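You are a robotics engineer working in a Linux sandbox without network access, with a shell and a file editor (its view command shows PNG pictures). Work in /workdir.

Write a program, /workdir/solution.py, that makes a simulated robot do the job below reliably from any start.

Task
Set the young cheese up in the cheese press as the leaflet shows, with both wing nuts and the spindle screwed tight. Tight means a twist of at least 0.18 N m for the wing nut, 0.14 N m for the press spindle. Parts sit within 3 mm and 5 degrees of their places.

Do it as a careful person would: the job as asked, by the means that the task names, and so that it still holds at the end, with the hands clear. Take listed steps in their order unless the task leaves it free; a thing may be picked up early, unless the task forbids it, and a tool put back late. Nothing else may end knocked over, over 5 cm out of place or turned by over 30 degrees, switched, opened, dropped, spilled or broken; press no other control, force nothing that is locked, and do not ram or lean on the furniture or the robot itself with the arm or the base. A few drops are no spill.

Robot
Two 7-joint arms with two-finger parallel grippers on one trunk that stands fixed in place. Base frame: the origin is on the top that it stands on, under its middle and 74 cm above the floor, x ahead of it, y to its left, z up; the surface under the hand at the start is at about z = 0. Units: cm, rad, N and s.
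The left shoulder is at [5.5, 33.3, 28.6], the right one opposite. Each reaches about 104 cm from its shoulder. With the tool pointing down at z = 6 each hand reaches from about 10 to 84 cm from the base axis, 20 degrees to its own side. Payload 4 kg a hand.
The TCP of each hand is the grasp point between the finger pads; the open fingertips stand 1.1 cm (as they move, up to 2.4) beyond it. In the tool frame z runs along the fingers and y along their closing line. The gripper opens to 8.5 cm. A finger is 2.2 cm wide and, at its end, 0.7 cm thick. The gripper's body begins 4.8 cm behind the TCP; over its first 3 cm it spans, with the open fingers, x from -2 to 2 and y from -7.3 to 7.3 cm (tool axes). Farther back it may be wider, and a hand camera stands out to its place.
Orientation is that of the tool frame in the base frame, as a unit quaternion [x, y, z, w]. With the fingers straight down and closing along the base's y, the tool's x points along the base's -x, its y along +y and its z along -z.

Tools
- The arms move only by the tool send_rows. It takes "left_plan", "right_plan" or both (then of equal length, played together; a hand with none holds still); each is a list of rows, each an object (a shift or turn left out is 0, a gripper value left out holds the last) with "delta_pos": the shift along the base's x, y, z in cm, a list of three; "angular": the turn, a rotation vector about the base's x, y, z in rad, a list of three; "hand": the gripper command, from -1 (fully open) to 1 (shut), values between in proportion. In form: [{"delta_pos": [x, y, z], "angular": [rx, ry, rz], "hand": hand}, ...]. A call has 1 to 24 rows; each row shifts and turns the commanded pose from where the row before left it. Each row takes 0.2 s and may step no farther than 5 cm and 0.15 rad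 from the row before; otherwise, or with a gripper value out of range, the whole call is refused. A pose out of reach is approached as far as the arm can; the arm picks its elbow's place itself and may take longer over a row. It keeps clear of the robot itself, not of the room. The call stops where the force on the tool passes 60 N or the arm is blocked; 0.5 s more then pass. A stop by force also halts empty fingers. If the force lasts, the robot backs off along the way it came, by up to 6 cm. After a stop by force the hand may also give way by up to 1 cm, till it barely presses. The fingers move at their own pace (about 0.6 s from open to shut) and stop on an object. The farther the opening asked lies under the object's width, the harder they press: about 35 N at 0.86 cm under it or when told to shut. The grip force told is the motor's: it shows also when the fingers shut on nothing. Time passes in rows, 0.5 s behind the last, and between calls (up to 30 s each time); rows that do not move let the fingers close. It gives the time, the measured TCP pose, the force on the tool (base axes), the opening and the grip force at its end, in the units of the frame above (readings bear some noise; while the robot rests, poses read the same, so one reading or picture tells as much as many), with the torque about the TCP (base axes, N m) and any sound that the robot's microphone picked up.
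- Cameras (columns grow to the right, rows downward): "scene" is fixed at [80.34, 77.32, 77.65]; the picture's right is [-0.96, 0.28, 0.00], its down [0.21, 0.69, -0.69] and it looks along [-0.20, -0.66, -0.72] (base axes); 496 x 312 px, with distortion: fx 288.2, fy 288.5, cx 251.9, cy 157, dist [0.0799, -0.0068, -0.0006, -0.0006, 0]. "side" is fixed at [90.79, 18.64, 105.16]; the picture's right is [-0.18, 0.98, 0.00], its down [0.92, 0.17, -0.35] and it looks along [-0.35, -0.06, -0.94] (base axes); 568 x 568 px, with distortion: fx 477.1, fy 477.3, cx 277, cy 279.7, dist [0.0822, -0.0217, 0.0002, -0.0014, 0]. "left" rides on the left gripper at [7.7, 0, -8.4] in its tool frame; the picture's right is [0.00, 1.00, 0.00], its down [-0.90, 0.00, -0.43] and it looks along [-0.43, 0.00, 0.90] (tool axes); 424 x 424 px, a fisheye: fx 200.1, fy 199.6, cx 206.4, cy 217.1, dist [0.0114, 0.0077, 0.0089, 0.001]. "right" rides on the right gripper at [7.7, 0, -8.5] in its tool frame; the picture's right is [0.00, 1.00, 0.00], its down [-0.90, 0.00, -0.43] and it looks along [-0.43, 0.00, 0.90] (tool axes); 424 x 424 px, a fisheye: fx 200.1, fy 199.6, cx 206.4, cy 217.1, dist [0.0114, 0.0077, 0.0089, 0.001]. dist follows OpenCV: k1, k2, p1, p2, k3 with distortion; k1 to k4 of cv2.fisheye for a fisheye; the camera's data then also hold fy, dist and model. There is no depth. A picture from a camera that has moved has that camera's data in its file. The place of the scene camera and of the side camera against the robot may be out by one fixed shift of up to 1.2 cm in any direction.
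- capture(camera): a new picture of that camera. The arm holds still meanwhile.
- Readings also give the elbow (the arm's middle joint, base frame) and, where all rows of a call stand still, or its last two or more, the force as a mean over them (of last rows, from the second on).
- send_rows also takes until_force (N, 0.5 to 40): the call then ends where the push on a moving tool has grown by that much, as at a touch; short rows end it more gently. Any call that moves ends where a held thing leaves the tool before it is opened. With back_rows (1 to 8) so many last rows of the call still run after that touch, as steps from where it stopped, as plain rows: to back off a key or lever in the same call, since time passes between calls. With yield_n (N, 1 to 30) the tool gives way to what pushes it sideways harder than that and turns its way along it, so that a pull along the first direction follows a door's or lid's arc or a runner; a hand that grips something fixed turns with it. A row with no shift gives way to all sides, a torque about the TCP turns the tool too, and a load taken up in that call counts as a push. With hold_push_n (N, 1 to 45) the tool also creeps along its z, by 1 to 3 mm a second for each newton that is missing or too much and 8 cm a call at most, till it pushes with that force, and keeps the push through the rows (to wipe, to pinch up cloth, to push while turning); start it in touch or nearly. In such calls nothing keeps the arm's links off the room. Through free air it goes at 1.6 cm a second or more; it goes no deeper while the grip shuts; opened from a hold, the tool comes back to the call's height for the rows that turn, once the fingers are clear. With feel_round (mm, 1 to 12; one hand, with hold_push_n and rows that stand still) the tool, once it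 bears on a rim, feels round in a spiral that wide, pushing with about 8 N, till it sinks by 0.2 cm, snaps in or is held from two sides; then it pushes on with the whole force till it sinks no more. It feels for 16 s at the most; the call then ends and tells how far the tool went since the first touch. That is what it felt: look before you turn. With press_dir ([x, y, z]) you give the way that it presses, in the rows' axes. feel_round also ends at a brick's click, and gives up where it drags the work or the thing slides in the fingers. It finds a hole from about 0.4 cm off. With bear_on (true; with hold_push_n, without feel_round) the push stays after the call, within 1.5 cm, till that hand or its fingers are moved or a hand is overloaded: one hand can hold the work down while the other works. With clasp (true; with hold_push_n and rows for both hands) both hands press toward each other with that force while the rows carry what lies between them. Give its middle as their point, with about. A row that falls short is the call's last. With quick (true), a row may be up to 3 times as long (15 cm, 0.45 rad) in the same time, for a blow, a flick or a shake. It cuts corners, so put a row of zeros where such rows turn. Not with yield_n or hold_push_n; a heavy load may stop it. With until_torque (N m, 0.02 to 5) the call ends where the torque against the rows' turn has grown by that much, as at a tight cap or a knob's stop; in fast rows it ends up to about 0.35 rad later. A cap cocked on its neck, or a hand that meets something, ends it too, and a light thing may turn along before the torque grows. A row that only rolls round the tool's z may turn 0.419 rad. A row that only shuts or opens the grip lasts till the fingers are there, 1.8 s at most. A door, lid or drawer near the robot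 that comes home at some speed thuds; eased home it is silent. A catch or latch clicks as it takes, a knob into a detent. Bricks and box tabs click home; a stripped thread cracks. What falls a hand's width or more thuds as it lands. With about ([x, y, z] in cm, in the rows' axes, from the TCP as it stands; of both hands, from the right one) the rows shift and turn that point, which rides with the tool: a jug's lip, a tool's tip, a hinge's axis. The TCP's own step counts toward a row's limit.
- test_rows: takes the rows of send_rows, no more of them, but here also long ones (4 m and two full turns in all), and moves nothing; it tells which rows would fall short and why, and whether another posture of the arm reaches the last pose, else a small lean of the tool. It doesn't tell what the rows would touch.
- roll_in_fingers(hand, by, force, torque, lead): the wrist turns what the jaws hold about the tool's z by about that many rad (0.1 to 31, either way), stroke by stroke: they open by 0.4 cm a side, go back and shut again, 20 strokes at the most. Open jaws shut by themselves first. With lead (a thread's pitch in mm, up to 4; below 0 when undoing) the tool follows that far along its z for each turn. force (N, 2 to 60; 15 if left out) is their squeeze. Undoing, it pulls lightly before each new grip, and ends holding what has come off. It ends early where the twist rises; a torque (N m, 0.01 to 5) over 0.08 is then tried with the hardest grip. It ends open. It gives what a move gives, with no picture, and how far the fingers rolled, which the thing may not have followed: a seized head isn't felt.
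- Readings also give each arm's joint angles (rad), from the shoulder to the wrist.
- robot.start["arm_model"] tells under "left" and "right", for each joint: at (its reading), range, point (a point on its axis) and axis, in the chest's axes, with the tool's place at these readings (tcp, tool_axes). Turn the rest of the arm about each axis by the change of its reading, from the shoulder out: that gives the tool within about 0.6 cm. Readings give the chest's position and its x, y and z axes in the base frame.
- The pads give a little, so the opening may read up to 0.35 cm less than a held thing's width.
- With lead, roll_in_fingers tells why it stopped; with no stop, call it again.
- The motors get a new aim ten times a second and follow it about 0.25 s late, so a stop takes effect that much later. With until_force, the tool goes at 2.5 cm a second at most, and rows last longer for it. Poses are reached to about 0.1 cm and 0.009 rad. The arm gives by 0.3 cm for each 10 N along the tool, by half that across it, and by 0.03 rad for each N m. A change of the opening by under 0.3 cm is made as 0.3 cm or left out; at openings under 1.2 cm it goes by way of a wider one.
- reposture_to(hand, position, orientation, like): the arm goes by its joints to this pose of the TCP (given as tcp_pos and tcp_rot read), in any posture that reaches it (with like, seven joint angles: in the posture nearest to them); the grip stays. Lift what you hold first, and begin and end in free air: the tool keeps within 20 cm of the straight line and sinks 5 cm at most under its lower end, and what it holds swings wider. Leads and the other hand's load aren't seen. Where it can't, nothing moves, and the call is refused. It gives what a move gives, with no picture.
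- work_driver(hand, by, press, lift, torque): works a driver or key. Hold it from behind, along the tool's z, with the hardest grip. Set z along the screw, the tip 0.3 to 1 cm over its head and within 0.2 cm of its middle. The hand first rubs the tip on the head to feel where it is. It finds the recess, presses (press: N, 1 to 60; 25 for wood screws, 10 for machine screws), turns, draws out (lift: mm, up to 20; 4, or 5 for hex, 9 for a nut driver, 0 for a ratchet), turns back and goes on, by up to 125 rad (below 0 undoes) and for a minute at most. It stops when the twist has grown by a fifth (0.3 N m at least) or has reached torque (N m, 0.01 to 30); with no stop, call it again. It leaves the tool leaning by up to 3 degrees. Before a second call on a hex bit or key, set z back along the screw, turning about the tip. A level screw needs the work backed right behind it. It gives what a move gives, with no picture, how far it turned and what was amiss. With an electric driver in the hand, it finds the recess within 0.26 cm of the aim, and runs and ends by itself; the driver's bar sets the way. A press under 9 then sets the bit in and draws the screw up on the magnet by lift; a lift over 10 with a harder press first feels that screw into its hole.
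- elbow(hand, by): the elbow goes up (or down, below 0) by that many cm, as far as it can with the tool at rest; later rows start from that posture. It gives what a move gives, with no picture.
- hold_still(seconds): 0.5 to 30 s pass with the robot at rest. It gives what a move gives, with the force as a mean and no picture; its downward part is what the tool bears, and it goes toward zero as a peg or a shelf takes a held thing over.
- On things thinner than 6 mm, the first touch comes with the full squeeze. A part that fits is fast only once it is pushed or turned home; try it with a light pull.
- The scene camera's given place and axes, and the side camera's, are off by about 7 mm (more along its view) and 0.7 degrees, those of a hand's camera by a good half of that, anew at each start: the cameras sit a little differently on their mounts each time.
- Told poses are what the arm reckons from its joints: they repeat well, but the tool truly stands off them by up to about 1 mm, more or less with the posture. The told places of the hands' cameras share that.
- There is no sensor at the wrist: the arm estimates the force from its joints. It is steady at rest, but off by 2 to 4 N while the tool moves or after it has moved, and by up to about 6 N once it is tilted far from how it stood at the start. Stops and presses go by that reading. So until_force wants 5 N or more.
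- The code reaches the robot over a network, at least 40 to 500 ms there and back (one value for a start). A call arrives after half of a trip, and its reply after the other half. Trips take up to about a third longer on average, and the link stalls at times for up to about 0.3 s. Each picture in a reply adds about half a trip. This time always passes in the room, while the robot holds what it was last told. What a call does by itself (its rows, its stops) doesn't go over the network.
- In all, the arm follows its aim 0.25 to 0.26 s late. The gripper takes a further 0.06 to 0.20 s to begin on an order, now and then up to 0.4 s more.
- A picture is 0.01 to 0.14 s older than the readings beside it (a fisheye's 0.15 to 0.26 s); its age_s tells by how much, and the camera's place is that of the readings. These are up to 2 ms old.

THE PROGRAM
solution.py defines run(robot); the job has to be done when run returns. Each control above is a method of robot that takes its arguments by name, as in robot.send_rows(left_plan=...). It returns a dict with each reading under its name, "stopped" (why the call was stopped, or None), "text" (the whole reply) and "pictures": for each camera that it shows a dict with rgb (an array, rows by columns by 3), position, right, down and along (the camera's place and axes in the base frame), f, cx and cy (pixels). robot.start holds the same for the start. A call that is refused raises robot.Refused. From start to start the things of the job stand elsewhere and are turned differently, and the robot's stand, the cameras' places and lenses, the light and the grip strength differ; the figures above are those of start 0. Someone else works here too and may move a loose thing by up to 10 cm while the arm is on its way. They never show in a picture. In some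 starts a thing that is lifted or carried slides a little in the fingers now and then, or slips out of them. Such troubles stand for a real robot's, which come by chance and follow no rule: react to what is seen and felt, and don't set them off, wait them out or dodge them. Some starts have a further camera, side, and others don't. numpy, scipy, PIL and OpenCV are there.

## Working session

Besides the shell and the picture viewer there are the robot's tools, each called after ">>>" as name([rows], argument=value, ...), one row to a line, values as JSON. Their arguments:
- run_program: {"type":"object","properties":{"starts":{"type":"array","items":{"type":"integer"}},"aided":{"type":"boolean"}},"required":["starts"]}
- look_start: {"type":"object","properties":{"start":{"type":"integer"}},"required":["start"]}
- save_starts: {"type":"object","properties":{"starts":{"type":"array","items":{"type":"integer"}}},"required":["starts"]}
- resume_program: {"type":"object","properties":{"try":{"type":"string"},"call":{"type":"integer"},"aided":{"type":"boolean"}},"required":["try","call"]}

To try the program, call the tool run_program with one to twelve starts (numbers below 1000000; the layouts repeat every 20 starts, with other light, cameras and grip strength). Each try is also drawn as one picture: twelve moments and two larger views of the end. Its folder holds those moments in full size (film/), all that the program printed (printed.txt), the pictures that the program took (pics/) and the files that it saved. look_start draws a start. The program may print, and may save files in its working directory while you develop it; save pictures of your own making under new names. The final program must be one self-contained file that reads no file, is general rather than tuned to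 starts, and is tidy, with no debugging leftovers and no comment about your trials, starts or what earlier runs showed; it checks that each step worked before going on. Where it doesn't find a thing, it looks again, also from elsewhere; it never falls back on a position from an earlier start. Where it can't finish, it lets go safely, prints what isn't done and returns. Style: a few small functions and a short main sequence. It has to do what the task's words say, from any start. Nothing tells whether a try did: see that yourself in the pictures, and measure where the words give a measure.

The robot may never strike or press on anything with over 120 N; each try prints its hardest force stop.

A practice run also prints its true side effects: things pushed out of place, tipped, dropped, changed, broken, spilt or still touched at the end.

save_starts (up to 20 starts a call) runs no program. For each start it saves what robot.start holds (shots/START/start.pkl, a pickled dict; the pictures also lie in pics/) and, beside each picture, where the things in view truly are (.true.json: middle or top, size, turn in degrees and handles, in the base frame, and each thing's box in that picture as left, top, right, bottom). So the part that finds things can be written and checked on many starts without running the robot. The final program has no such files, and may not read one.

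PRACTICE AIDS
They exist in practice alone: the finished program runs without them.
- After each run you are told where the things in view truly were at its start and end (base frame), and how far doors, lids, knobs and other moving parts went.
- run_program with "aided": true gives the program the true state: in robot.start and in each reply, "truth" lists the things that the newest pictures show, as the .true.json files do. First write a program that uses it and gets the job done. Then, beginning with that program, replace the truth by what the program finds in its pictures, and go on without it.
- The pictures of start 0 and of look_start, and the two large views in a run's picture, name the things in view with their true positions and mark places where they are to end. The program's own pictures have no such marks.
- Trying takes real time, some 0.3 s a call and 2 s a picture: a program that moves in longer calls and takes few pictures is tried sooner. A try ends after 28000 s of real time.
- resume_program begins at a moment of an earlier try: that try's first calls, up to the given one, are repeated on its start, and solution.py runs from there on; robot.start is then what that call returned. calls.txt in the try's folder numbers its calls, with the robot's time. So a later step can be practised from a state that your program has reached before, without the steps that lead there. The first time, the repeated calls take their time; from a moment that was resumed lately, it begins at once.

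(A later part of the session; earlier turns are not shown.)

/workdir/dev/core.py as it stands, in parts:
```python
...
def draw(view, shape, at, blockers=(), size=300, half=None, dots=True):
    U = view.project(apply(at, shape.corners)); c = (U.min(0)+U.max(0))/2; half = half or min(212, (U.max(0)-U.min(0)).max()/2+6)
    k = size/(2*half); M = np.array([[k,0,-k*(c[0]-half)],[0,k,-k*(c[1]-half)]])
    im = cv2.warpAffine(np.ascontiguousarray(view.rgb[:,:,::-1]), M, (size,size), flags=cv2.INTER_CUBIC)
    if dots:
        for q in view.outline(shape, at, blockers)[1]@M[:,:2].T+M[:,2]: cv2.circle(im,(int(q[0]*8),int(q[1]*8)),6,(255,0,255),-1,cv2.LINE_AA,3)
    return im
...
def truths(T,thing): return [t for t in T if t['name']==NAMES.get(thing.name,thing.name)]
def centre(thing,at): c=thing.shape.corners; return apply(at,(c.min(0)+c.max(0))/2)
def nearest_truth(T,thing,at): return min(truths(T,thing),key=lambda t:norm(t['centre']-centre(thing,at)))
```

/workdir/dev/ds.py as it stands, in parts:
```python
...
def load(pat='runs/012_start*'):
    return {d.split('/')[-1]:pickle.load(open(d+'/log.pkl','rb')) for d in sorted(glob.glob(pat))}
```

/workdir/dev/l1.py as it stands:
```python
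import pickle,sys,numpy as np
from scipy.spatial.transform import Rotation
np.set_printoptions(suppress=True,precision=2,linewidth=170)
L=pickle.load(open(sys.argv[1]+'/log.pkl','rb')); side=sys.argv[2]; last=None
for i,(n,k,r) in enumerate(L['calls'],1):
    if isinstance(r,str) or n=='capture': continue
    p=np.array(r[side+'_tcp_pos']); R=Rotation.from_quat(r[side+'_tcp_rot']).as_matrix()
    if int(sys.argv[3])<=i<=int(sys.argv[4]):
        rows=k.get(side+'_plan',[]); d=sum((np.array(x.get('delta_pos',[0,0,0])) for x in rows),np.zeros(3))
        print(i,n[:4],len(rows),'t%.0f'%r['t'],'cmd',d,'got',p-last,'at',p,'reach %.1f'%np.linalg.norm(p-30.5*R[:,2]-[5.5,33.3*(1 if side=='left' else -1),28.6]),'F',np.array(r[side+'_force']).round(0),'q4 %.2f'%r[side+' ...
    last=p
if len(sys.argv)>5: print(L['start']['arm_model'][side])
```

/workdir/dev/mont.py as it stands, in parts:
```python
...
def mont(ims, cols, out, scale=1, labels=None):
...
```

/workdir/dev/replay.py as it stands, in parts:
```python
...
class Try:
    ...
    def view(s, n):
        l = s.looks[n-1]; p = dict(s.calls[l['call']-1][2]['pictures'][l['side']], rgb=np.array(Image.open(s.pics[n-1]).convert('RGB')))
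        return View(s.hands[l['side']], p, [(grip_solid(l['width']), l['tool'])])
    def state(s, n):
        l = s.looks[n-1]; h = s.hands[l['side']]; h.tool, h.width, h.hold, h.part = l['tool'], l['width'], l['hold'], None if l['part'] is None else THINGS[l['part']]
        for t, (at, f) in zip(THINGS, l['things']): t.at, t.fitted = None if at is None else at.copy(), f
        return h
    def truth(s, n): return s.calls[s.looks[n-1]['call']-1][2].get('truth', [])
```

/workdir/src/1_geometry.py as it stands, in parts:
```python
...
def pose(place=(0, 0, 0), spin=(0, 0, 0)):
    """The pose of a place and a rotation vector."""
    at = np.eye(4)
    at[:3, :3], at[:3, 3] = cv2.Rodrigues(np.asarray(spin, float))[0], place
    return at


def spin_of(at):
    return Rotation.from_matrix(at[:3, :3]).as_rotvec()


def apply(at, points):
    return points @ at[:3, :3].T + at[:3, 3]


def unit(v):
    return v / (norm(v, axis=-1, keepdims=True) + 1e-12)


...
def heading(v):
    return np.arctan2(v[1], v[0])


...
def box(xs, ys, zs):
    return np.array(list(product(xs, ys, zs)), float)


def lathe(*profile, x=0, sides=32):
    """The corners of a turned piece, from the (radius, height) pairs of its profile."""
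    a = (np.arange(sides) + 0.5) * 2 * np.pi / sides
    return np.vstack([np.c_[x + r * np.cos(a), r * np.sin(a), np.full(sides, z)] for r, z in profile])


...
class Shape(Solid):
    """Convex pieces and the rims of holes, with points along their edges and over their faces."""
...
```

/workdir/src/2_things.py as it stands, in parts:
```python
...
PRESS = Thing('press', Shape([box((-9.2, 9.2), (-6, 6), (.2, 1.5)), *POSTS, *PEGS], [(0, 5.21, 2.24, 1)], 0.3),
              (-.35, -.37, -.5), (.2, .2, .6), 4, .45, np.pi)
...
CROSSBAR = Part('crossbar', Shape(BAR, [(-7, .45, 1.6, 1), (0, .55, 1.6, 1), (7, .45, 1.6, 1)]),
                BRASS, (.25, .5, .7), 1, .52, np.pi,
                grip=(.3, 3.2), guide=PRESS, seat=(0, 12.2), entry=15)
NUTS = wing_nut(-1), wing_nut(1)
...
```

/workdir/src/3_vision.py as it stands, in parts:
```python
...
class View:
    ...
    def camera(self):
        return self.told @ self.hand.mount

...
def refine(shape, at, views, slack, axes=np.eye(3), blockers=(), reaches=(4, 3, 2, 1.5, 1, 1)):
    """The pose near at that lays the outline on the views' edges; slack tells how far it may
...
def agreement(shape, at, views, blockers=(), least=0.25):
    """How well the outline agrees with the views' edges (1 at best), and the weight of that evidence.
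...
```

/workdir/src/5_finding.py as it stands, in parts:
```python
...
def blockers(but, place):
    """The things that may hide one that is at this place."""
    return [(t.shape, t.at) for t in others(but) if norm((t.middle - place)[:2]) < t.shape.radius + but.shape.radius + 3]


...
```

View /workdir/tmp/a.png

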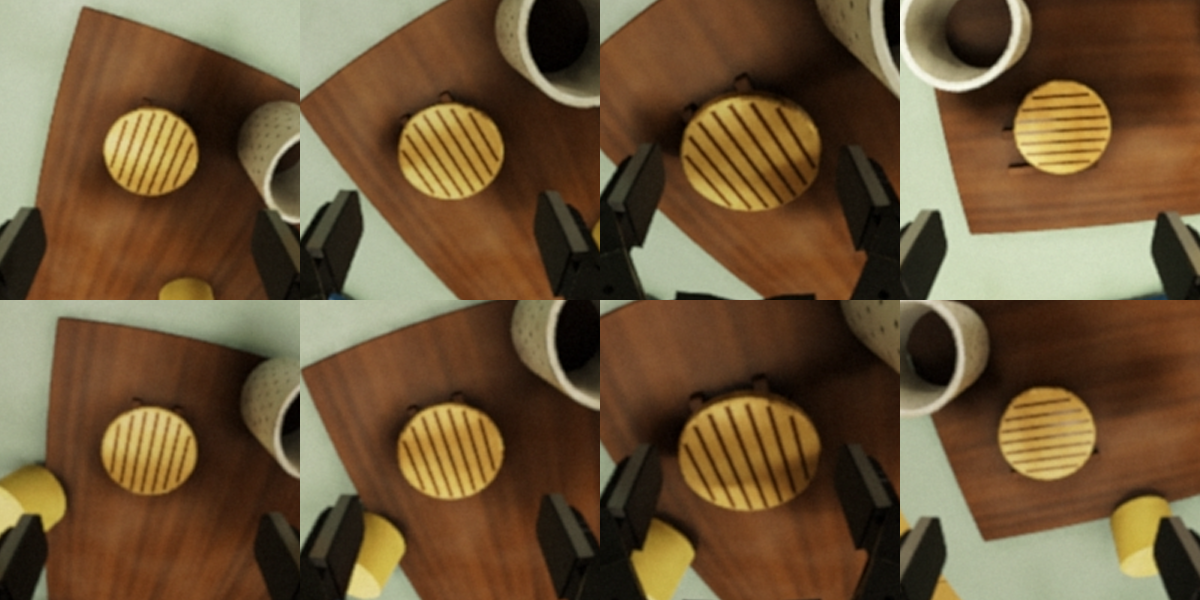

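```bash
cd /workdir && grep -n "" runs/021_start4/dev.txt | awk -F: '/545\/104/{f=1} f' | head -24 | cut -c1-150; cat > dev/n3.py <<'E'
from replay import *
ims=[]
T = Try('021_start4')
for n in (106,107,108,109):
    h = T.state(n); v = T.view(n)
    if h.part: h.part.at = h.tool @ h.hold
    print(n, h.side, PRESS.at[:3,3], heading(PRESS.at[:,0])*57.3, [ (t['name'],t['centre'],t['yaw'],t['tilt']) for t in T.truth(n) if t['name'] in ('wing nut','cheese press')], NUTS[1].at[:3,3])
    ims.append(draw(v, PRESS.shape, PRESS.at, size=500, half=150))
mont(ims,2,'tmp/a.png')
E
export OMP_NUM_THREADS=1; python3 dev/n3.py | cut -c1-300; python3 dev/l1.py runs/021_start4 right 560 580
```

```text
207:[545/104]  recheck wing nut [-0.03  0.02  0.01] 64.8 0.6
208:[548/105]  recheck wing nut [-0.05 -0.01  0.01] 65.4 0.62
209:closed wing nut 1.81
210:roomiest wing nut 1.01 [39.05  4.25 17.38  0.02  0.01 -0.    1.56]
211:[557/106]  held [-0.    0.06 -0.1 ] [ 0.13  0.1  -1.66] 0.35
212:  slid [-0.65  0.08  0.61] [ 0.09  3.3  -1.79] 0.5
213:  recheck press [ 0.06 -0.06  0.01] 0.0 0.73
214:[560/107]  held [ 0.    0.02 -0.03] [-0.07 -0.13  0.01] 0.46
215:  slid [-0.49  0.01  0.57] [ 0.28 -2.97 -0.23] 0.45
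216:  recheck press [-0.04 -0.   -0.02] 0.0 0.73
217:[563/108]  held [0.   0.01 0.03] [ 0.05 -0.12 -0.42] 0.46
218:  slid [-0.64  0.01  0.83] [ 0.61 -5.4  -0.57] 0.43
219:  recheck press [-0.    0.04 -0.04] 0.0 0.74
220:settle [-0.02  0.   -0.  ] [-0.33  0.1  -0.38]
221:inserted wing nut 0 False -0.21
222:TEXT heard: thud
223:[578/109][581/110][584/111]  recheck press [0.02 0.02 0.03] 0.0 0.74
224:  recheck wing nut [ 0.01  0.3  -0.03] 5.0 0.08
225:  guess wing nut [40.58  3.36 14.34] 82 0.21
226:  guess wing nut [69.92 38.9   0.41] 27 0.33
227:  guess wing nut [70.26 38.94  0.58] 25 0.29
228:  guess wing nut [48.4  -3.88  0.8 ] 89 0.47
229:[588/112][591/113][594/114]  recheck press [-0.01 -0.01 -0.  ] 0.0 0.74
230:  recheck wing nut [-0.03 -0.03 -0.16] 90.4 0.6
106 right [39.37 -2.82  0.  ] 92.47675291314646 [('cheese press', [39.3, -2.9, 7.5], 92.0, 0), ('wing nut', [39.6, -9.8, 14.8], 104.0, 0), ('wing nut', [39.1, 4.2, 19.3], 139.0, 3)] [39.09  4.12 18.14]
107 right [39.42 -2.88  0.01] 92.36823418873261 [('cheese press', [39.3, -2.9, 7.5], 92.0, 0), ('wing nut', [39.6, -9.8, 14.8], 104.0, 0), ('wing nut', [38.5, 4.6, 19.2], 137.0, 1)] [39.01  4.14 17.41]
108 right [39.38 -2.88 -0.01] 92.24570004124374 [('cheese press', [39.3, -2.9, 7.5], 92.0, 0), ('wing nut', [39.6, -9.8, 14.8], 104.0, 0), ('wing nut', [38.6, 4.5, 17.3], 137.0, 1)] [39.15  4.05 15.57]
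109 right [39.38 -2.85 -0.04] 92.05931015202201 [('cheese press', [39.3, -2.9, 7.5], 92.0, 0), ('wing nut', [39.6, -9.8, 14.8], 104.0, 0), ('wing nut', [47.8, -4.8, 0.9], -28.0, 90)] [39.14  4.36 14.51]
561 send 3 t1192 cmd [ 0.09 -0.04 -1.84] got [ 0.12 -0.13 -1.89] at [38.51  4.57 18.93] reach 54.0 F [ 1. -1.  0.] q4 1.49 
562 hold 0 t1193 cmd [0. 0. 0.] got [-0.01  0.02  0.02] at [38.5   4.59 18.95] reach 54.1 F [ 1. -2.  0.] q4 1.49 
564 send 2 t1195 cmd [-0.    0.1  -0.33] got [ 0.01  0.19 -0.29] at [38.51  4.78 18.66] reach 54.3 F [ 1. -2. -0.] q4 1.48 
565 send 2 t1196 cmd [-0.01 -0.09  0.56] got [-0.05 -0.16  0.53] at [38.46  4.62 19.19] reach 54.2 F [ 1. -2. -2.] q4 1.49 
566 send 2 t1197 cmd [ 0.04  0.07 -0.57] got [ 0.09  0.12 -0.58] at [38.55  4.74 18.61] reach 54.4 F [ 1. -1. -1.] q4 1.49 
567 send 2 t1198 cmd [-0.05 -0.05  0.61] got [-0.06 -0.1   0.64] at [38.49  4.64 19.25] reach 54.2 F [ 0. -2. -2.] q4 1.49 
568 send 2 t1199 cmd [ 0.01  0.05 -0.63] got [-0.03  0.07 -0.65] at [38.46  4.71 18.6 ] reach 54.0 F [ 1. -1. -1.] q4 1.50 
569 send 2 t1201 cmd [ 0.04 -0.02  0.62] got [ 0.07 -0.07  0.61] at [38.53  4.64 19.21] reach 54.2 F [ 1. -2. -2.] q4 1.49 
570 send 2 t1202 cmd [-0.03  0.05 -0.59] got [-0.05  0.05 -0.59] at [38.48  4.69 18.62] reach 54.3 F [ 1. -2. -0.] q4 1.49 
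571 send 7 t1204 cmd [ 0.02 -0.   -1.  ] got [-0.02  0.05 -0.9 ] at [38.46  4.74 17.72] reach 53.7 F [ 1. -2.  0.] q4 1.51 
572 send 16 t1210 cmd [0. 0. 0.] got [ 1.3  -0.93 -0.01] at [39.76  3.81 17.71] reach 54.3 F [-0. -3.  5.] q4 1.50 
573 send 2 t1212 cmd [0. 0. 0.] got [-0.01 -0.01 -0.01] at [39.75  3.8  17.7 ] reach 54.3 F [-0. -3. -1.] q4 1.50 
574 send 8 t1214 cmd [ 0.17 -0.11  6.  ] got [ 0.16 -0.19  5.74] at [39.91  3.61 23.44] reach 56.9 F [ 1. -2. -1.] q4 1.39 
575 send 2 t1216 cmd [0. 0. 0.] got [ 0.   -0.01 -0.03] at [39.91  3.6  23.41] reach 56.9 F [ 1. -2. -1.] q4 1.39 
576 send 6 t1218 cmd [-0.77  0.75 -0.92] got [-0.83  0.74 -0.86] at [39.08  4.34 22.55] reach 55.9 F [ 1. -3.  0.] q4 1.43 
577 hold 0 t1220 cmd [0. 0. 0.] got [ 0.    0.   -0.01] at [39.08  4.34 22.54] reach 56.0 F [ 1. -3.  0.] q4 1.43 
579 send 22 t1225 cmd [ 0.06  0.01 -0.05] got [ 0.04  0.04 -0.03] at [39.12  4.38 22.51] reach 56.0 F [ 1. -0. -0.] q4 1.42 
580 hold 0 t1227 cmd [0. 0. 0.] got [0.   0.   0.01] at [39.12  4.38 22.52] reach 56.0 F [ 1. -1. -0.] q4 1.42 
```

View /workdir/tmp/a.png

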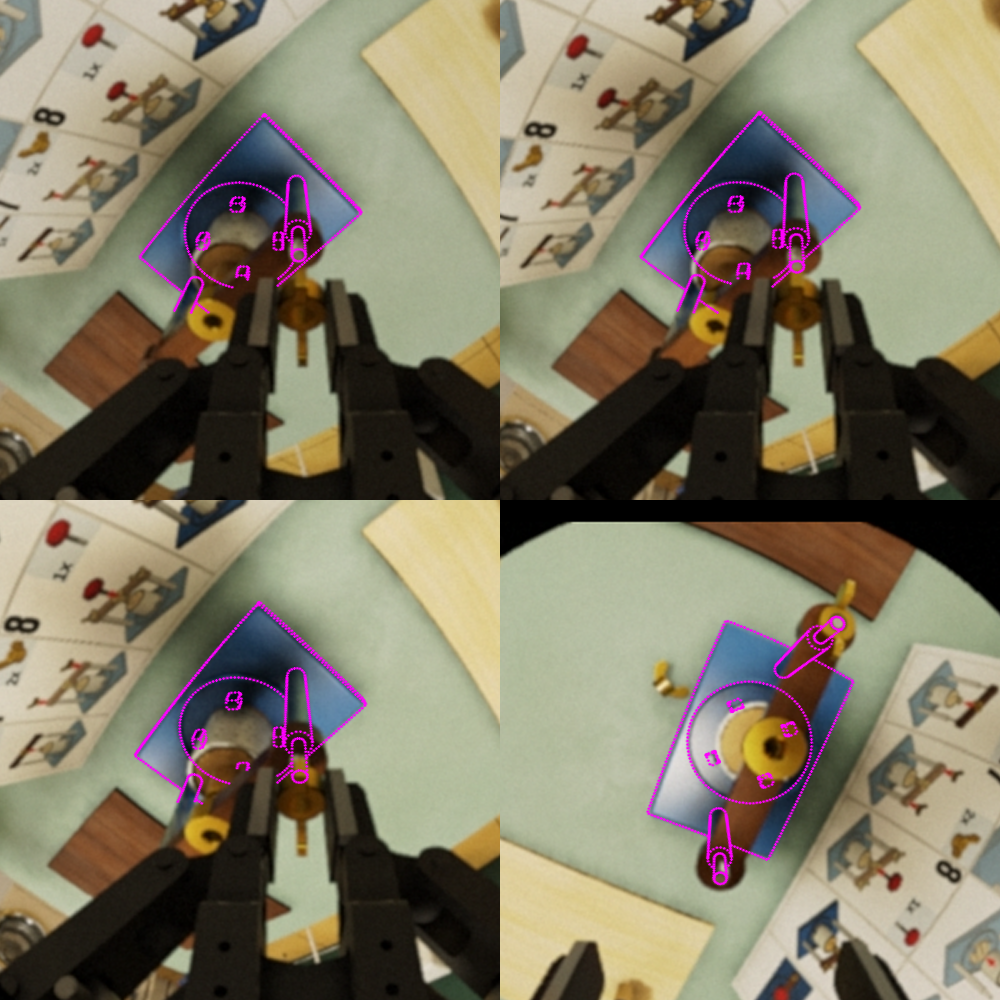

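```bash
cd /workdir && cat > dev/n4.py <<'E'
from replay import *
import sys
for run in sys.argv[1:]:
    T = Try(run); last=None
    for n,l in enumerate(T.looks,1):
        if l['part'] is None: last=None; continue
        h = T.state(n); p = h.part; at = h.tool@h.hold
        tr = truths(T.truth(n), p)
        if not tr: print('   none'); continue
        t = nearest_truth(T.truth(n), p, at)
        true = apply(inv(h.tool), np.array(t['centre'])); est = apply(inv(h.tool), centre(p, at))
        if last is None or last[0] is not p: print('\n', run[-6:], n, p.name[:8], 'est', est, 'err', est-true, 't', t['tilt'], end=' | ')
        elif norm(true-last[1])>0.17 or norm(est-last[2])>.15: print('\n      MOVE', n, 'true', true-last[1], 'est', est-last[2], 't', t['tilt'], end='')
        last = p, true, est
E
export OMP_NUM_THREADS=1; python3 dev/n4.py 021_start0 021_start1 021_start3 021_start4 | cut -c1-200
```

```text
 start0 24 draining est [-0.   -0.03  1.84] err [ 0.03 -0.07  0.01] t 1 | 
 start0 35 mould est [-0.16  0.    2.34] err [-0.03 -0.08  0.02] t 0 | 
 start0 46 cheese est [-0.02 -0.05  2.98] err [-0.02 -0.06 -0.02] t 1 | 
 start0 57 follower est [ 0.04 -0.03  2.32] err [-0.03 -0.09 -0.07] t 0 | 
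 start0 68 crossbar est [0.08 0.03 2.  ] err [-0.09 -0.03  0.09] t 1 | 
 start0 82 wing nut est [ 0.02 -0.09  1.79] err [-0.05 -0.07 -0.01] t 2 | 
 start0 101 wing nut est [-0.06 -0.05  1.8 ] err [ 0.   -0.08 -0.1 ] t 2 | 
 start0 118 wing nut est [-0.06 -0.03  1.7 ] err [-0.08 -0.03 -0.06] t 3 | 
 start0 135 wing nut est [ 0.   -0.07  1.83] err [-0.04 -0.07 -0.04] t 2 | 
 start0 152 wing nut est [0.04 0.01 1.83] err [-0.11  0.06 -0.05] t 2 | 
 start0 169 wing nut est [0.01 0.03 1.77] err [-0.07  0.03 -0.12] t 1 | 
 start0 186 wing nut est [-0.03 -0.09  1.76] err [-0.05 -0.05 -0.05] t 2 | 
      MOVE 195 true [ 0.2  -0.05 -0.08] est [0.   0.04 0.01] t 0
 start0 201 wing nut est [-0.06 -0.09  1.78] err [-0.05 -0.12 -0.08] t 3 | 
 start0 218 wing nut est [ 0.1  -0.    1.81] err [-0.1   0.03 -0.01] t 1 | 
 start0 235 wing nut est [ 0.03 -0.03  1.8 ] err [-0.09  0.01 -0.08] t 1 | 
      MOVE 241 true [ 0.17 -0.13  0.  ] est [-0.    0.03 -0.06] t 0
 start1 29 draining est [-0.01  0.01  1.91] err [ 0.05  0.03 -0.04] t 1 | 
 start1 40 mould est [0.03 0.02 2.32] err [-0.01 -0.01 -0.08] t 0 | 
 start1 51 cheese est [0.03 0.03 3.05] err [ 0.04 -0.01 -0.15] t 0 | 
      MOVE 52 true [-0.02 -0.04  0.01] est [ 0.   -0.04  0.17] t 1
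 start1 62 follower est [-0.01  0.04  2.32] err [-0.02 -0.02 -0.13] t 1 | 
 start1 73 crossbar est [-0.04  0.02  1.89] err [ 0.11 -0.01 -0.02] t 2 | 
      MOVE 74 true [ 0.06  0.01 -0.01] est [-0.01 -0.09 -0.13] t 2
 start1 90 wing nut est [-0.07 -0.08  2.11] err [-0.06 -0.11 -0.05] t 2 | 
 start1 121 wing nut est [-0.03 -0.01  1.8 ] err [ 0.05 -0.05 -0.07] t 0 | 
 start1 137 spindle est [-0.11 -0.07  1.49] err [ 0.   -0.05 -0.06] t 45 | 
 start1 140 spindle est [0.09 0.06 4.2 ] err [ 0.14 -0.02  0.09] t 1 | 
 start3 24 draining est [ 0.01 -0.03  1.98] err [0.1  0.06 0.07] t 2 | 
 start3 35 mould est [-0.02 -0.01  2.41] err [0.1  0.04 0.01] t 0 | 
 start3 46 cheese est [-0.01  0.01  3.04] err [ 0.05  0.04 -0.03] t 0 | 
 start3 57 follower est [-0.02 -0.    2.27] err [ 0.05  0.07 -0.04] t 0 | 
 start3 68 crossbar est [0.03 0.03 1.91] err [0.09 0.09 0.05] t 0 | 
 start3 79 wing nut est [ 0.01 -0.    1.72] err [ 0.01  0.01 -0.08] t 2 | 
 start4 29 draining est [-0.03 -0.01  1.88] err [ 0.08 -0.01 -0.14] t 1 | 
 start4 40 mould est [ 0.02 -0.06  2.38] err [ 0.05  0.   -0.09] t 0 | 
 start4 51 cheese est [ 0.01 -0.05  3.02] err [-0.04 -0.07 -0.13] t 1 | 
      MOVE 52 true [ 0.05 -0.01 -0.02] est [0.01 0.08 0.16] t 1
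 start4 62 follower est [-0.05  0.05  2.36] err [ 0.07  0.13 -0.1 ] t 1 | 
 start4 73 crossbar est [-0.01  0.03  1.92] err [ 0.16 -0.07 -0.13] t 2 | 
      MOVE 74 true [ 0.12 -0.08  0.  ] est [-0.01 -0.06 -0.18] t 2
 start4 84 wing nut est [-0.42 -0.03  1.61] err [ 0.03 -0.13 -0.09] t 63 | 
 start4 87 wing nut est [-0.02  0.02  1.78] err [-0.03  0.06  0.1 ] t 3 | 
      MOVE 88 true [-0.03  0.06 -0.02] est [-0.01 -0.01 -0.25] t 3
 start4 103 wing nut est [-0.44  0.03  1.67] err [-0.01  0.02 -0.06] t 63 | 
 start4 106 wing nut est [-0.09 -0.06  1.78] err [-0.05 -0.07  0.11] t 3 | 
      MOVE 107 true [-0.05 -0.02 -0.05] est [-0.65  0.08  0.61] t 1
```

```bash
cd /workdir && cat > dev/n5.py <<'E'
from replay import *
import sys
def truth_press(T,n,ref):
    t = truths(T.truth(n), PRESS)[0]; at = pose([*t['centre'][:2],0], np.radians(t['yaw'])*Z)
    return at if at[:3,0]@ref[:3,0]>0 else at@pose(spin=np.pi*Z)
for run, ns in (('021_start0',(24,26,37,48,59,70,71,72,73,84,87,88,89,90,96,97,101,103,106,120,123)),('021_start4',(31,42,53,64,75,89,108))):
    T = Try(run)
    for n in ns:
        h = T.state(n); v = T.view(n)
        if h.part: h.part.at = h.tool@h.hold
        if not truths(T.truth(n), PRESS): continue
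        tp = truth_press(T,n,PRESS.at); hid = blockers(PRESS, PRESS.middle); out=[]
        for slack in (.5,.5,.1,0,0,.05),(.5,.5,0,0,0,.05):
            at = refine(PRESS.shape, tp, [v], slack, blockers=hid); at = refine(PRESS.shape, at, [v], slack, blockers=hid)
            d = at[:3,3]-tp[:3,3]; c = unit(h.tool[:3,0]*[1,1,0])
            out += [np.array([d@c, d@np.cross(Z,c), d[2]]), round(57.3*spin_of(at@inv(tp))[2],1), round(agreement(PRESS.shape, at, [v], hid)[0],2)]
        print(run[-6:], n, h.side[0], h.part.name[:5] if h.part else '-', 'z%.0f'%h.tool[2,3], 'yaw %d'%(57.3*heading(h.tool[:,0])), 'prog', (PRESS.at-tp)[:3,3], *out)
E
export OMP_NUM_THREADS=1; python3 dev/n5.py | cut -c1-200; grep mount runs/021_start*/dev.txt | cut -c1-170
```

```text
start0 24 r drain z19 yaw 39 prog [-0.05  0.03  0.  ] [-0.06  0.02 -0.04] 0.5 0.78 [-0.05  0.02 -0.  ] 0.5 0.78
start0 26 r drain z6 yaw 39 prog [-0.07  0.03  0.06] [-0.03  0.05  0.08] 0.5 0.82 [-0.03  0.06  0.  ] 0.6 0.79
start0 37 r mould z9 yaw 39 prog [-0.08  0.03  0.06] [-0.01  0.07  0.07] 0.3 0.79 [-0.01  0.08  0.  ] 0.5 0.78
start0 48 r chees z14 yaw 53 prog [-0.05  0.01  0.02] [-0.    0.05  0.05] 0.5 0.82 [-0.    0.05  0.  ] 0.5 0.8
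start0 59 r follo z13 yaw 53 prog [-0.05 -0.01  0.01] [-0.03  0.05  0.03] 0.5 0.8 [-0.03  0.05  0.  ] 0.6 0.8
start0 70 l cross z18 yaw -96 prog [ 0.03 -0.07 -0.01] [ 0.08  0.02 -0.02] 0.6 0.85 [ 0.08  0.02 -0.  ] 0.6 0.84
start0 71 l cross z20 yaw -95 prog [ 0.01 -0.08 -0.02] [0.09 0.03 0.02] 0.6 0.84 [0.09 0.03 0.  ] 0.6 0.83
start0 72 l cross z20 yaw -95 prog [ 0.02 -0.09  0.01] [ 0.03  0.03 -0.02] 0.5 0.86 [ 0.03  0.03 -0.  ] 0.5 0.85
start0 73 l cross z18 yaw -95 prog [ 0.03 -0.03 -0.01] [ 0.05  0.02 -0.01] 0.5 0.85 [ 0.05  0.02 -0.  ] 0.5 0.85
start0 84 l wing  z18 yaw 54 prog [-0.04 -0.05 -0.05] [-0.07  0.02 -0.11] 0.7 0.83 [-0.07  0.02 -0.  ] 0.7 0.83
start0 87 l wing  z18 yaw 54 prog [-0.02 -0.04 -0.08] [-0.05  0.   -0.09] 0.6 0.81 [-0.05  0.   -0.  ] 0.6 0.82
start0 88 l - z23 yaw -150 prog [-0.03 -0.04 -0.08] [-0.28 -0.09 -0.2 ] 2.1 0.73 [0.02 0.02 0.  ] 0.7 0.77
start0 89 l - z22 yaw -36 prog [-0.03 -0.04 -0.08] [ 0.01 -0.02 -0.08] 0.7 0.77 [ 0.03 -0.03 -0.  ] 0.7 0.78
start0 90 l - z23 yaw 78 prog [-0.03 -0.04 -0.08] [-0.05 -0.03 -0.  ] 0.8 0.85 [-0.05 -0.03 -0.  ] 0.8 0.85
start0 96 l - z11 yaw -119 prog [ 0.07 -0.1   0.  ] [0.11 0.21 0.05] 0.4 0.84 [0.12 0.21 0.  ] 0.4 0.85
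start0 97 l - z11 yaw -4 prog [ 0.07 -0.1   0.  ] [-0.07 -0.33  0.12] 0.4 0.79 [-0.13 -0.4   0.  ] 0.4 0.81
start0 101 l wing  z21 yaw 65 prog [ 0.07 -0.1   0.  ] [-0.23 -0.18 -0.13] 0.6 0.79 [-0.18 -0.15 -0.  ] 0.5 0.8
start0 103 l wing  z18 yaw 66 prog [ 0.06 -0.32 -0.13] [-0.28 -0.19 -0.17] 0.7 0.81 [-0.25 -0.17 -0.  ] 0.6 0.8
start0 106 l wing  z18 yaw 65 prog [ 0.08 -0.3  -0.21] [-0.27 -0.2  -0.19] 0.6 0.81 [-0.23 -0.18 -0.  ] 0.5 0.82
start0 120 l wing  z18 yaw 64 prog [-0.03 -0.32 -0.18] [-0.32 -0.12 -0.15] 0.6 0.79 [-0.28 -0.1  -0.  ] 0.6 0.78
start0 123 l wing  z18 yaw 64 prog [-0.02 -0.31 -0.19] [-0.32 -0.13 -0.14] 0.5 0.78 [-0.29 -0.11 -0.  ] 0.4 0.78
start4 31 r drain z6 yaw 47 prog [ 0.02 -0.01  0.  ] [ 0.02 -0.03  0.02] -0.5 0.83 [ 0.03 -0.02  0.  ] -0.5 0.82
start4 42 r mould z9 yaw 44 prog [0.03 0.   0.06] [ 0.01 -0.02  0.07] -0.7 0.8 [ 0.01 -0.02  0.  ] -0.6 0.8
start4 53 r chees z14 yaw 45 prog [ 0.06 -0.02 -0.05] [ 0.05 -0.04 -0.05] -0.6 0.78 [ 0.06 -0.04 -0.  ] -0.6 0.79
start4 64 r follo z13 yaw 46 prog [ 0.04  0.02 -0.03] [ 0.03 -0.03 -0.01] -0.6 0.78 [ 0.03 -0.03 -0.  ] -0.6 0.78
start4 75 l cross z18 yaw -88 prog [0.23 0.11 0.04] [-0.05  0.24  0.08] -0.3 0.89 [-0.06  0.25  0.  ] -0.3 0.88
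start4 89 r wing  z18 yaw 119 prog [0.1  0.01 0.07] [-0.02 -0.12  0.01] -0.5 0.74 [-0.02 -0.13  0.  ] -0.5 0.74
start4 108 r wing  z19 yaw 135 prog [ 0.08  0.02 -0.01] [-0.02 -0.09 -0.05] 0.0 0.74 [-0.01 -0.1  -0.  ] 0.1 0.73
runs/021_start0/dev.txt:[36/9][39/10][42/11][45/12][48/13]mount left [-0.25 -0.08 -0.08] [0.03 0.31 0.19] [44.32 12.85  0.  ] 0.76
runs/021_start0/dev.txt:[53/14][56/15][59/16][62/17][65/18]mount right [ 0.08 -0.49 -0.3 ] [-0.2   0.2  -0.04] [44.25 12.93  0.  ] 0.77
runs/021_start1/dev.txt:[36/9][39/10][42/11][45/12][48/13]mount left [0.31 0.1  0.13] [ 0.24  0.29 -0.37] [44.25 12.36 -0.  ] 0.72
runs/021_start1/dev.txt:[53/14][56/15][59/16][62/17][65/18]mount right [0.22 0.42 0.37] [ 0.13 -0.06 -0.45] [44.24 12.3  -0.  ] 0.74
runs/021_start3/dev.txt:[36/9][39/10][42/11][45/12][48/13]mount left [ 0.51 -0.16 -0.37] [-0.02  0.03  0.08] [49.71 -3.58 -0.  ] 0.75
runs/021_start3/dev.txt:[54/14][57/15][60/16][63/17][66/18]mount right [-0.13 -0.25  0.34] [-0.08 -0.04 -0.28] [49.72 -3.68 -0.  ] 0.78
runs/021_start4/dev.txt:[36/9][39/10][42/11][45/12][48/13]mount left [ 0.18  0.2  -0.07] [-0.26  0.59 -0.03] [39.42 -2.66  0.  ] 0.76
runs/021_start4/dev.txt:[54/14][57/15][60/16][63/17][66/18]mount right [-0.19  0.01  0.6 ] [-0.47  0.29  0.09] [39.3  -2.69 -0.  ] 0.72
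```

```bash
cd /workdir && cat > dev/n6.py <<'E'
from replay import *
import sys
STUD = Shape([lathe((.33,13.8),(.33,15),sides=20)], step=.1)
END = Shape([lathe((1.4,12.2),(1.4,13.8),sides=32), box((-4,0),(-1.1,1.1),(12.2,13.8))], step=.1)
def truth_press(T,n,ref):
    t = truths(T.truth(n), PRESS)[0]; at = pose([*t['centre'][:2],0], np.radians(t['yaw'])*Z)
    return at if at[:3,0]@ref[:3,0]>0 else at@pose(spin=np.pi*Z)
ims=[]
for run, ns in (('021_start0',(82,83,84,101,102,103,118,119,120)),('021_start1',(90,91,121,122)),('021_start3',(79,80,)),('021_start4',(87,88,89,106,107))):
    T = Try(run)
    for n in ns:
        h = T.state(n); v = T.view(n); p = h.part
        p.at = h.tool@h.hold
        tp = truth_press(T,n,PRESS.at); hid = blockers(PRESS, PRESS.middle); out=[]; s = np.array([p.seat[0],0,15.]); c = unit(h.tool[:3,0]*[1,1,0]); A = np.c_[c, np.cross(Z,c), Z]
        for slack in (.5,.5,0,0,0,.05),(.5,.5,0,.02,.02,.05):
            at = refine(PRESS.shape, PRESS.at*[[1],[1],[1],[1]] @ pose(-PRESS.at[2,3]*Z), [v], slack, blockers=hid)
            out += [((apply(at,s)-apply(tp,s))@A)[:2]]
        out.append((spin_of(at@inv(tp))@A)[:2]*57)
        hid = blockers(PRESS, PRESS.middle)
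        st = refine(STUD, at@pose(s*X), [v], (.3,.3,0,0,0,0), blockers=hid, reaches=(3,2,1.5,1,1))
        out += ['stud', ((apply(st,15*Z)-apply(tp,s))@A)[:2], round(agreement(STUD, st, [v], hid)[0],2)]
        hid2 = [b for b in hid if b[0] is not CROSSBAR.shape]
        e0 = at@pose(s*X, (s[0]<0)*np.pi*Z); en = refine(END, e0, [v], (.3,.3,0,0,0,0), blockers=hid2, reaches=(3,2,1.5,1,1))
        out += ['end', ((apply(en,15*Z)-apply(tp,s))@A)[:2]]
        t = nearest_truth(T.truth(n), p, p.at); out += ['nut', ((centre(p,p.at)-t['centre'])@A)]
        print(run[-6:], n, h.side[0], 'z%.0f'%h.tool[2,3], *out)
        if n in (82,101,118,90,121,79,87,106): ims.append(draw(v, STUD, st, hid, half=30))
mont(ims,4,'tmp/a.png')
E
export OMP_NUM_THREADS=1; python3 dev/n6.py | cut -c1-200
```

```text
start0 82 l z21 [-0.  -0.1] [-0.03  0.02] [-0.43 -0.1 ] stud [0.02 0.07] 0.46 end [-0.02 -0.07] nut [-0.05  0.07  0.01]
start0 83 l z20 [-0.02 -0.07] [-0.06  0.  ] [-0.3  -0.14] stud [-0.01 -0.06] 0.42 end [-0.06 -0.05] nut [-0.1   0.02  0.  ]
start0 84 l z18 [-0.03 -0.05] [-0.08  0.05] [-0.43 -0.17] stud [0.02 0.08] 0.63 end [-0.04 -0.  ] nut [-0.04 -0.02 -0.01]
start0 101 l z21 [-0.15 -0.1 ] [-0.04  0.08] [-0.79  0.58] stud [-0.04  0.08] 0.45 end [-0.14 -0.04] nut [0.   0.08 0.1 ]
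start0 102 l z20 [-0.25 -0.12] [-0.1  0.1] [-0.86  0.6 ] stud [-0.09  0.09] 0.44 end [-0.17 -0.04] nut [-0.02  0.04  0.1 ]
start0 103 l z18 [-0.27 -0.11] [-0.33  0.12] [-0.91 -0.26] stud [-0.16  0.1 ] 0.49 end [-0.17 -0.02] nut [-0.08 -0.02  0.01]
start0 118 l z21 [-0.26 -0.07] [-0.1   0.14] [-0.83  0.68] stud [-0.1   0.15] 0.53 end [-0.22  0.01] nut [-0.08  0.03  0.06]
start0 119 l z20 [-0.27 -0.04] [-0.15  0.16] [-0.78  0.6 ] stud [-0.12  0.15] 0.35 end [-0.19  0.01] nut [-0.1  -0.01  0.08]
start0 120 l z18 [-0.3  -0.04] [-0.3   0.17] [-0.9  -0.02] stud [-0.15  0.16] 0.61 end [-0.22  0.01] nut [-0.08  0.03  0.07]
start1 90 l z21 [0.2  0.15] [0.17 0.01] [ 0.44 -0.08] stud [ 0.02 -0.02] 0.26 end [0.14 0.03] nut [-0.06  0.11  0.05]
start1 91 l z21 [0.18 0.13] [0.19 0.04] [0.25 0.07] stud [0.24 0.16] 0.4 end [0.08 0.05] nut [-0.1   0.13 -0.11]
start1 121 l z21 [0.1  0.06] [0.08 0.01] [ 0.17 -0.13] stud [ 0.11 -0.03] 0.4 end [ 0.06 -0.03] nut [0.05 0.05 0.07]
start1 122 l z20 [ 0.09 -0.  ] [ 0.1 -0.1] [0.5 0. ] stud [ 0.16 -0.1 ] 0.42 end [ 0.02 -0.03] nut [ 0.07 -0.02  0.01]
start3 79 l z21 [0.04 0.05] [ 0.03 -0.02] [ 0.29 -0.05] stud [ 0.1 -0.1] 0.33 end [0.1  0.08] nut [ 0.01 -0.01  0.08]
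start3 80 l z20 [0.06 0.02] [ 0.06 -0.09] [0.43 0.06] stud [ 0.05 -0.11] 0.5 end [0.09 0.06] nut [-0.01  0.02 -0.05]
start4 87 r z21 [ 0.02 -0.01] [0.08 0.03] [-0.13  0.22] stud [0.04 0.12] 0.45 end [ 0.12 -0.13] nut [-0.02 -0.06 -0.1 ]
start4 88 r z20 [ 0.01 -0.04] [ 0.03 -0.04] [0.01 0.09] stud [-0.08 -0.01] 0.22 end [ 0.09 -0.14] nut [-0.01  0.01  0.13]
start4 89 r z18 [ 0.02 -0.07] [ 0.03 -0.09] [0.09 0.05] stud [-0.07 -0.09] 0.16 end [ 0.   -0.06] nut [-0.03 -0.03  0.14]
start4 106 r z21 [-0.05 -0.06] [-0.06 -0.06] [-0.03 -0.07] stud [0.02 0.08] 0.6 end [-0.17  0.04] nut [-0.05  0.07 -0.11]
start4 107 r z21 [-0.03 -0.05] [ 0.03 -0.07] [0.08 0.2 ] stud [0.03 0.08] 0.51 end [-0.18  0.04] nut [-0.69 -0.02 -0.74]
```

View /workdir/tmp/a.png

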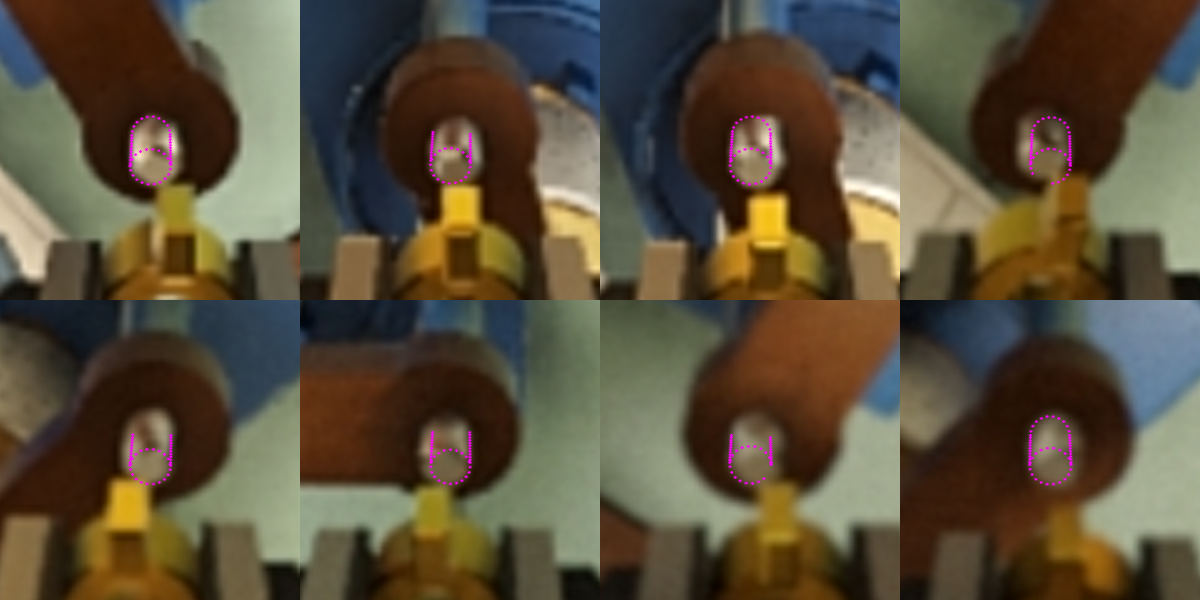

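```bash
cd /workdir && cat > dev/n7.py <<'E'
import pickle,sys,numpy as np
from scipy.spatial.transform import Rotation
np.set_printoptions(suppress=True,precision=2,linewidth=170)
for run in ('021_start0','021_start4'):
  L=pickle.load(open('runs/'+run+'/log.pkl','rb'))
  for side in ('left','right'):
    C=None; out=[]
    for i,(n,k,r) in enumerate(L['calls'],1):
        if isinstance(r,str) or n=='capture': continue
        p=np.array(r[side+'_tcp_pos']); rows=k.get(side+'_plan',[])
        if n=='reposture_to' and k['hand']==side: C=np.array(k['position']); continue
        if C is None: continue
        d=sum((np.array(x.get('delta_pos',[0,0,0])) for x in rows),np.zeros(3)); C=C+d
        if rows and (r['stopped'] or 'about' in k): C=p.copy(); out.append((i,'reset',len(rows),d,p-C)); continue
        if rows or (n=='hold_still' and out and out[-1][0]==i-1): out.append((i,n[:4],len(rows),d,p-C))
    if run=='021_start4' and side=='right':
        for o in out[12:60]: print(*o)
    e=np.array([o[4] for o in out if o[1]=='send']); print(run,side,len(e),'rms',np.sqrt((e**2).mean(0)),'median abs',np.median(abs(e),0))
E
python3 dev/n7.py
```

```text
021_start0 left 524 rms [0.09 0.13 0.06] median abs [0.04 0.04 0.03]
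021_start0 right 152 rms [0.08 0.19 0.11] median abs [0.05 0.18 0.09]
021_start4 left 101 rms [0.09 0.11 0.19] median abs [0.04 0.09 0.18]
53 hold 0 [0. 0. 0.] [0.   0.01 0.07]
55 send 18 [-3.75 -3.39  1.97] [-0.01 -0.    0.06]
56 hold 0 [0. 0. 0.] [-0.01 -0.    0.05]
58 send 18 [ 3.71  3.4  -1.98] [-0.06  0.05  0.02]
59 hold 0 [0. 0. 0.] [-0.06  0.05  0.04]
61 send 9 [-1.95 -0.14 -6.99] [-0.02 -0.05  0.05]
62 hold 0 [0. 0. 0.] [-0.02 -0.04  0.08]
64 send 17 [ 1.7  -1.81 -0.04] [-0.07 -0.03  0.13]
65 hold 0 [0. 0. 0.] [-0.06 -0.02  0.15]
67 send 20 [  6.89 -35.37  10.93] [-0.05  0.01  0.07]
68 send 2 [0. 0. 0.] [-0.05  0.02  0.08]
69 send 24 [ 10.07  12.73 -18.7 ] [-0.01 -0.02  0.1 ]
70 send 2 [ 0.05  0.06 -0.09] [-0.03  0.03  0.04]
71 hold 0 [0. 0. 0.] [-0.03  0.02  0.05]
73 send 22 [-0.02 -0.    0.03] [-0.03 -0.    0.01]
74 hold 0 [0. 0. 0.] [-0.02 -0.    0.  ]
76 send 22 [-0.01  0.03  0.03] [ 0.01 -0.04 -0.03]
77 hold 0 [0. 0. 0.] [ 0.02 -0.04 -0.02]
79 send 2 [0. 0. 0.] [ 0.02 -0.05  0.09]
80 send 2 [0.   0.   0.45] [ 0.   -0.04  0.06]
81 send 17 [-0.06  0.21  0.04] [ 0.02  0.03 -0.05]
82 send 5 [-0.01 -0.06 -2.52] [0.07 0.02 0.02]
83 hold 0 [0. 0. 0.] [0.06 0.02 0.04]
85 send 9 [ 0.07 -0.12 -5.09] [-0.    0.01 -0.  ]
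86 hold 0 [0. 0. 0.] [0.01 0.   0.02]
88 reset 2 [0. 0. 0.] [0. 0. 0.]
91 send 2 [0. 0. 0.] [ 0.06  0.   -0.08]
92 send 7 [0.07 0.12 6.  ] [-0.28 -0.12 -0.81]
94 send 2 [0. 0. 0.] [-0.28 -0.12 -0.83]
95 send 2 [0.  0.  0.6] [-0.32 -0.13 -0.82]
96 send 18 [-0.22  0.26 -0.01] [-0.28 -0.15 -0.78]
97 hold 0 [0. 0. 0.] [-0.28 -0.15 -0.77]
99 send 22 [-0.04  0.02 -0.13] [-0.25 -0.18 -0.87]
100 hold 0 [0. 0. 0.] [-0.25 -0.17 -0.86]
102 send 22 [-0.03  0.02  0.09] [-0.21 -0.23 -0.77]
103 hold 0 [0. 0. 0.] [-0.21 -0.22 -0.77]
105 send 2 [0. 0. 0.] [-0.21 -0.22 -0.77]
106 send 2 [0.   0.   0.41] [-0.21 -0.23 -0.76]
107 send 24 [-0.2  -1.07 -0.01] [-0.25 -0.24 -0.79]
108 send 6 [-0.02 -0.09 -0.  ] [-0.23 -0.18 -0.79]
109 send 5 [ 0.02 -0.05 -2.56] [-0.22 -0.16 -0.77]
110 hold 0 [0. 0. 0.] [-0.2  -0.16 -0.74]
112 send 9 [ 0.04  0.02 -5.06] [-0.21 -0.18 -0.81]
113 hold 0 [0. 0. 0.] [-0.19 -0.19 -0.78]
115 send 2 [0. 0. 0.] [-0.19 -0.18 -0.77]
116 send 6 [0. 0. 3.] [-0.18 -0.28 -0.75]
117 send 5 [ 0.    0.   11.82] [-0.24 -0.25 -0.77]
118 send 20 [-16.68  25.72   0.03] [-0.2  -0.19 -0.78]
021_start4 right 324 rms [0.18 0.24 0.47] median abs [0.15 0.18 0.15]
```

```bash
cd /workdir && grep -h "inserted\|settle" runs/021_start[134]/dev.txt | sed 's/.*\]settle/settle/' | cut -c1-70 | paste - - | cut -c1-130; grep -h "inserted" runs/021_start0/dev.txt | head -6
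```

```text
settle [-0.01  0.01 -0.01] [-0.11  0.01 -0.07]	inserted draining disc 0 False 0.05
settle [ 0.   -0.03 -0.01] [-0.14 -0.21  0.29]	inserted mould 0 False -0.05
settle [-0.    0.02 -0.01] [0.04 0.28 0.1 ]	inserted cheese 0 False -0.02
settle [ 0.03  0.02 -0.02] [-0.07 -0.3   0.11]	inserted follower 0 False 0.05
settle [ 0.    0.04 -0.08] [-0.08 -0.18 -0.09]	inserted crossbar 0 True 2.85
settle [-0.03  0.02 -0.09] [-0.17  0.35 -0.31]	inserted crossbar 1 True 2.88
settle [ 0.   -0.02  0.04] [-0.12 -0.38 -0.32]	inserted crossbar 2 False 0.11
settle [-0.05  0.04 -0.05] [-0.05  0.06 -0.02]	inserted wing nut 0 False -0.15
settle [ 0.02 -0.01 -0.05] [ 0.28 -0.39 -0.02]	inserted wing nut 0 True 0.14
settle [ 0.01  0.01 -0.03] [-0.36  0.14 -0.04]	inserted spindle 0 True -0.06
settle [-0.02 -0.   -0.03] [-0.02 -0.1   0.26]	inserted draining disc 0 False 0.06
settle [ 0.01 -0.   -0.02] [ 0.18 -0.22  0.22]	inserted mould 0 False 0.0
settle [-0.01 -0.    0.02] [ 0.22 -0.15 -0.36]	inserted cheese 0 False -0.02
settle [-0.06 -0.01  0.01] [0.02 0.02 0.04]	inserted follower 0 False 0.06
settle [-0.03 -0.    0.03] [-0.08 -0.04 -0.15]	inserted crossbar 0 False 0.17
settle [-0.01 -0.04 -0.02] [ 0.06 -0.29  0.27]	inserted wing nut 0 False 0.05
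settle [-0.03  0.02  0.03] [0.03 0.13 0.14]	inserted draining disc 0 False -0.02
settle [-0.02  0.01 -0.04] [-0.28 -0.07 -0.24]	inserted mould 0 False 0.01
settle [-0.   -0.02  0.04] [ 0.26  0.11 -0.15]	inserted cheese 0 False -0.03
settle [-0.06  0.06  0.08] [-0.23 -0.17  0.07]	inserted follower 0 False 0.1
settle [-0.01 -0.01  0.03] [-0.1  -0.31 -0.14]	inserted crossbar 0 False 0.2
settle [ 0.06 -0.03  0.05] [-0.3  -0.26 -0.05]	inserted wing nut 0 True 0.12
settle [-0.02  0.   -0.  ] [-0.33  0.1  -0.38]	inserted wing nut 0 False -0.21
inserted draining disc 0 False 0.03
inserted mould 0 False 0.05
inserted cheese 0 False -0.07
inserted follower 0 False 0.08
inserted crossbar 0 True 0.5
inserted crossbar 1 False 0.01
```

```bash
cd /workdir && cat > dev/n8.py <<'E'
from replay import *
ims=[]
for run, ns in (('021_start0',(12,70,74,75)),('021_start3',(12,17,70,72)),('021_start1',(13,75,76,77))):
    T = Try(run)
    for n in ns:
        h = T.state(n); v = T.view(n)
        hid = blockers(PRESS, PRESS.middle) if n>20 else []
        at = refine(PRESS.shape, PRESS.at, [v], (.5,.5,0,.02,.02,.05), blockers=hid)
        s = min((-7,7), key=lambda x: norm(apply(at,np.array([x,0,15.]))-v.camera[:3,3]))
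        ST = Shape([lathe((.4,12.2),(.4,14.93),(.33,15),x=s,sides=20), lathe((.71,11),(.71,12.2),x=s,sides=20)], step=.25)
        ims.append(draw(v, ST, at, hid, half=24))
mont(ims,4,'tmp/a.png')
E
export OMP_NUM_THREADS=1; python3 dev/n8.py | cut -c1-200
```

```text
(no output)
```

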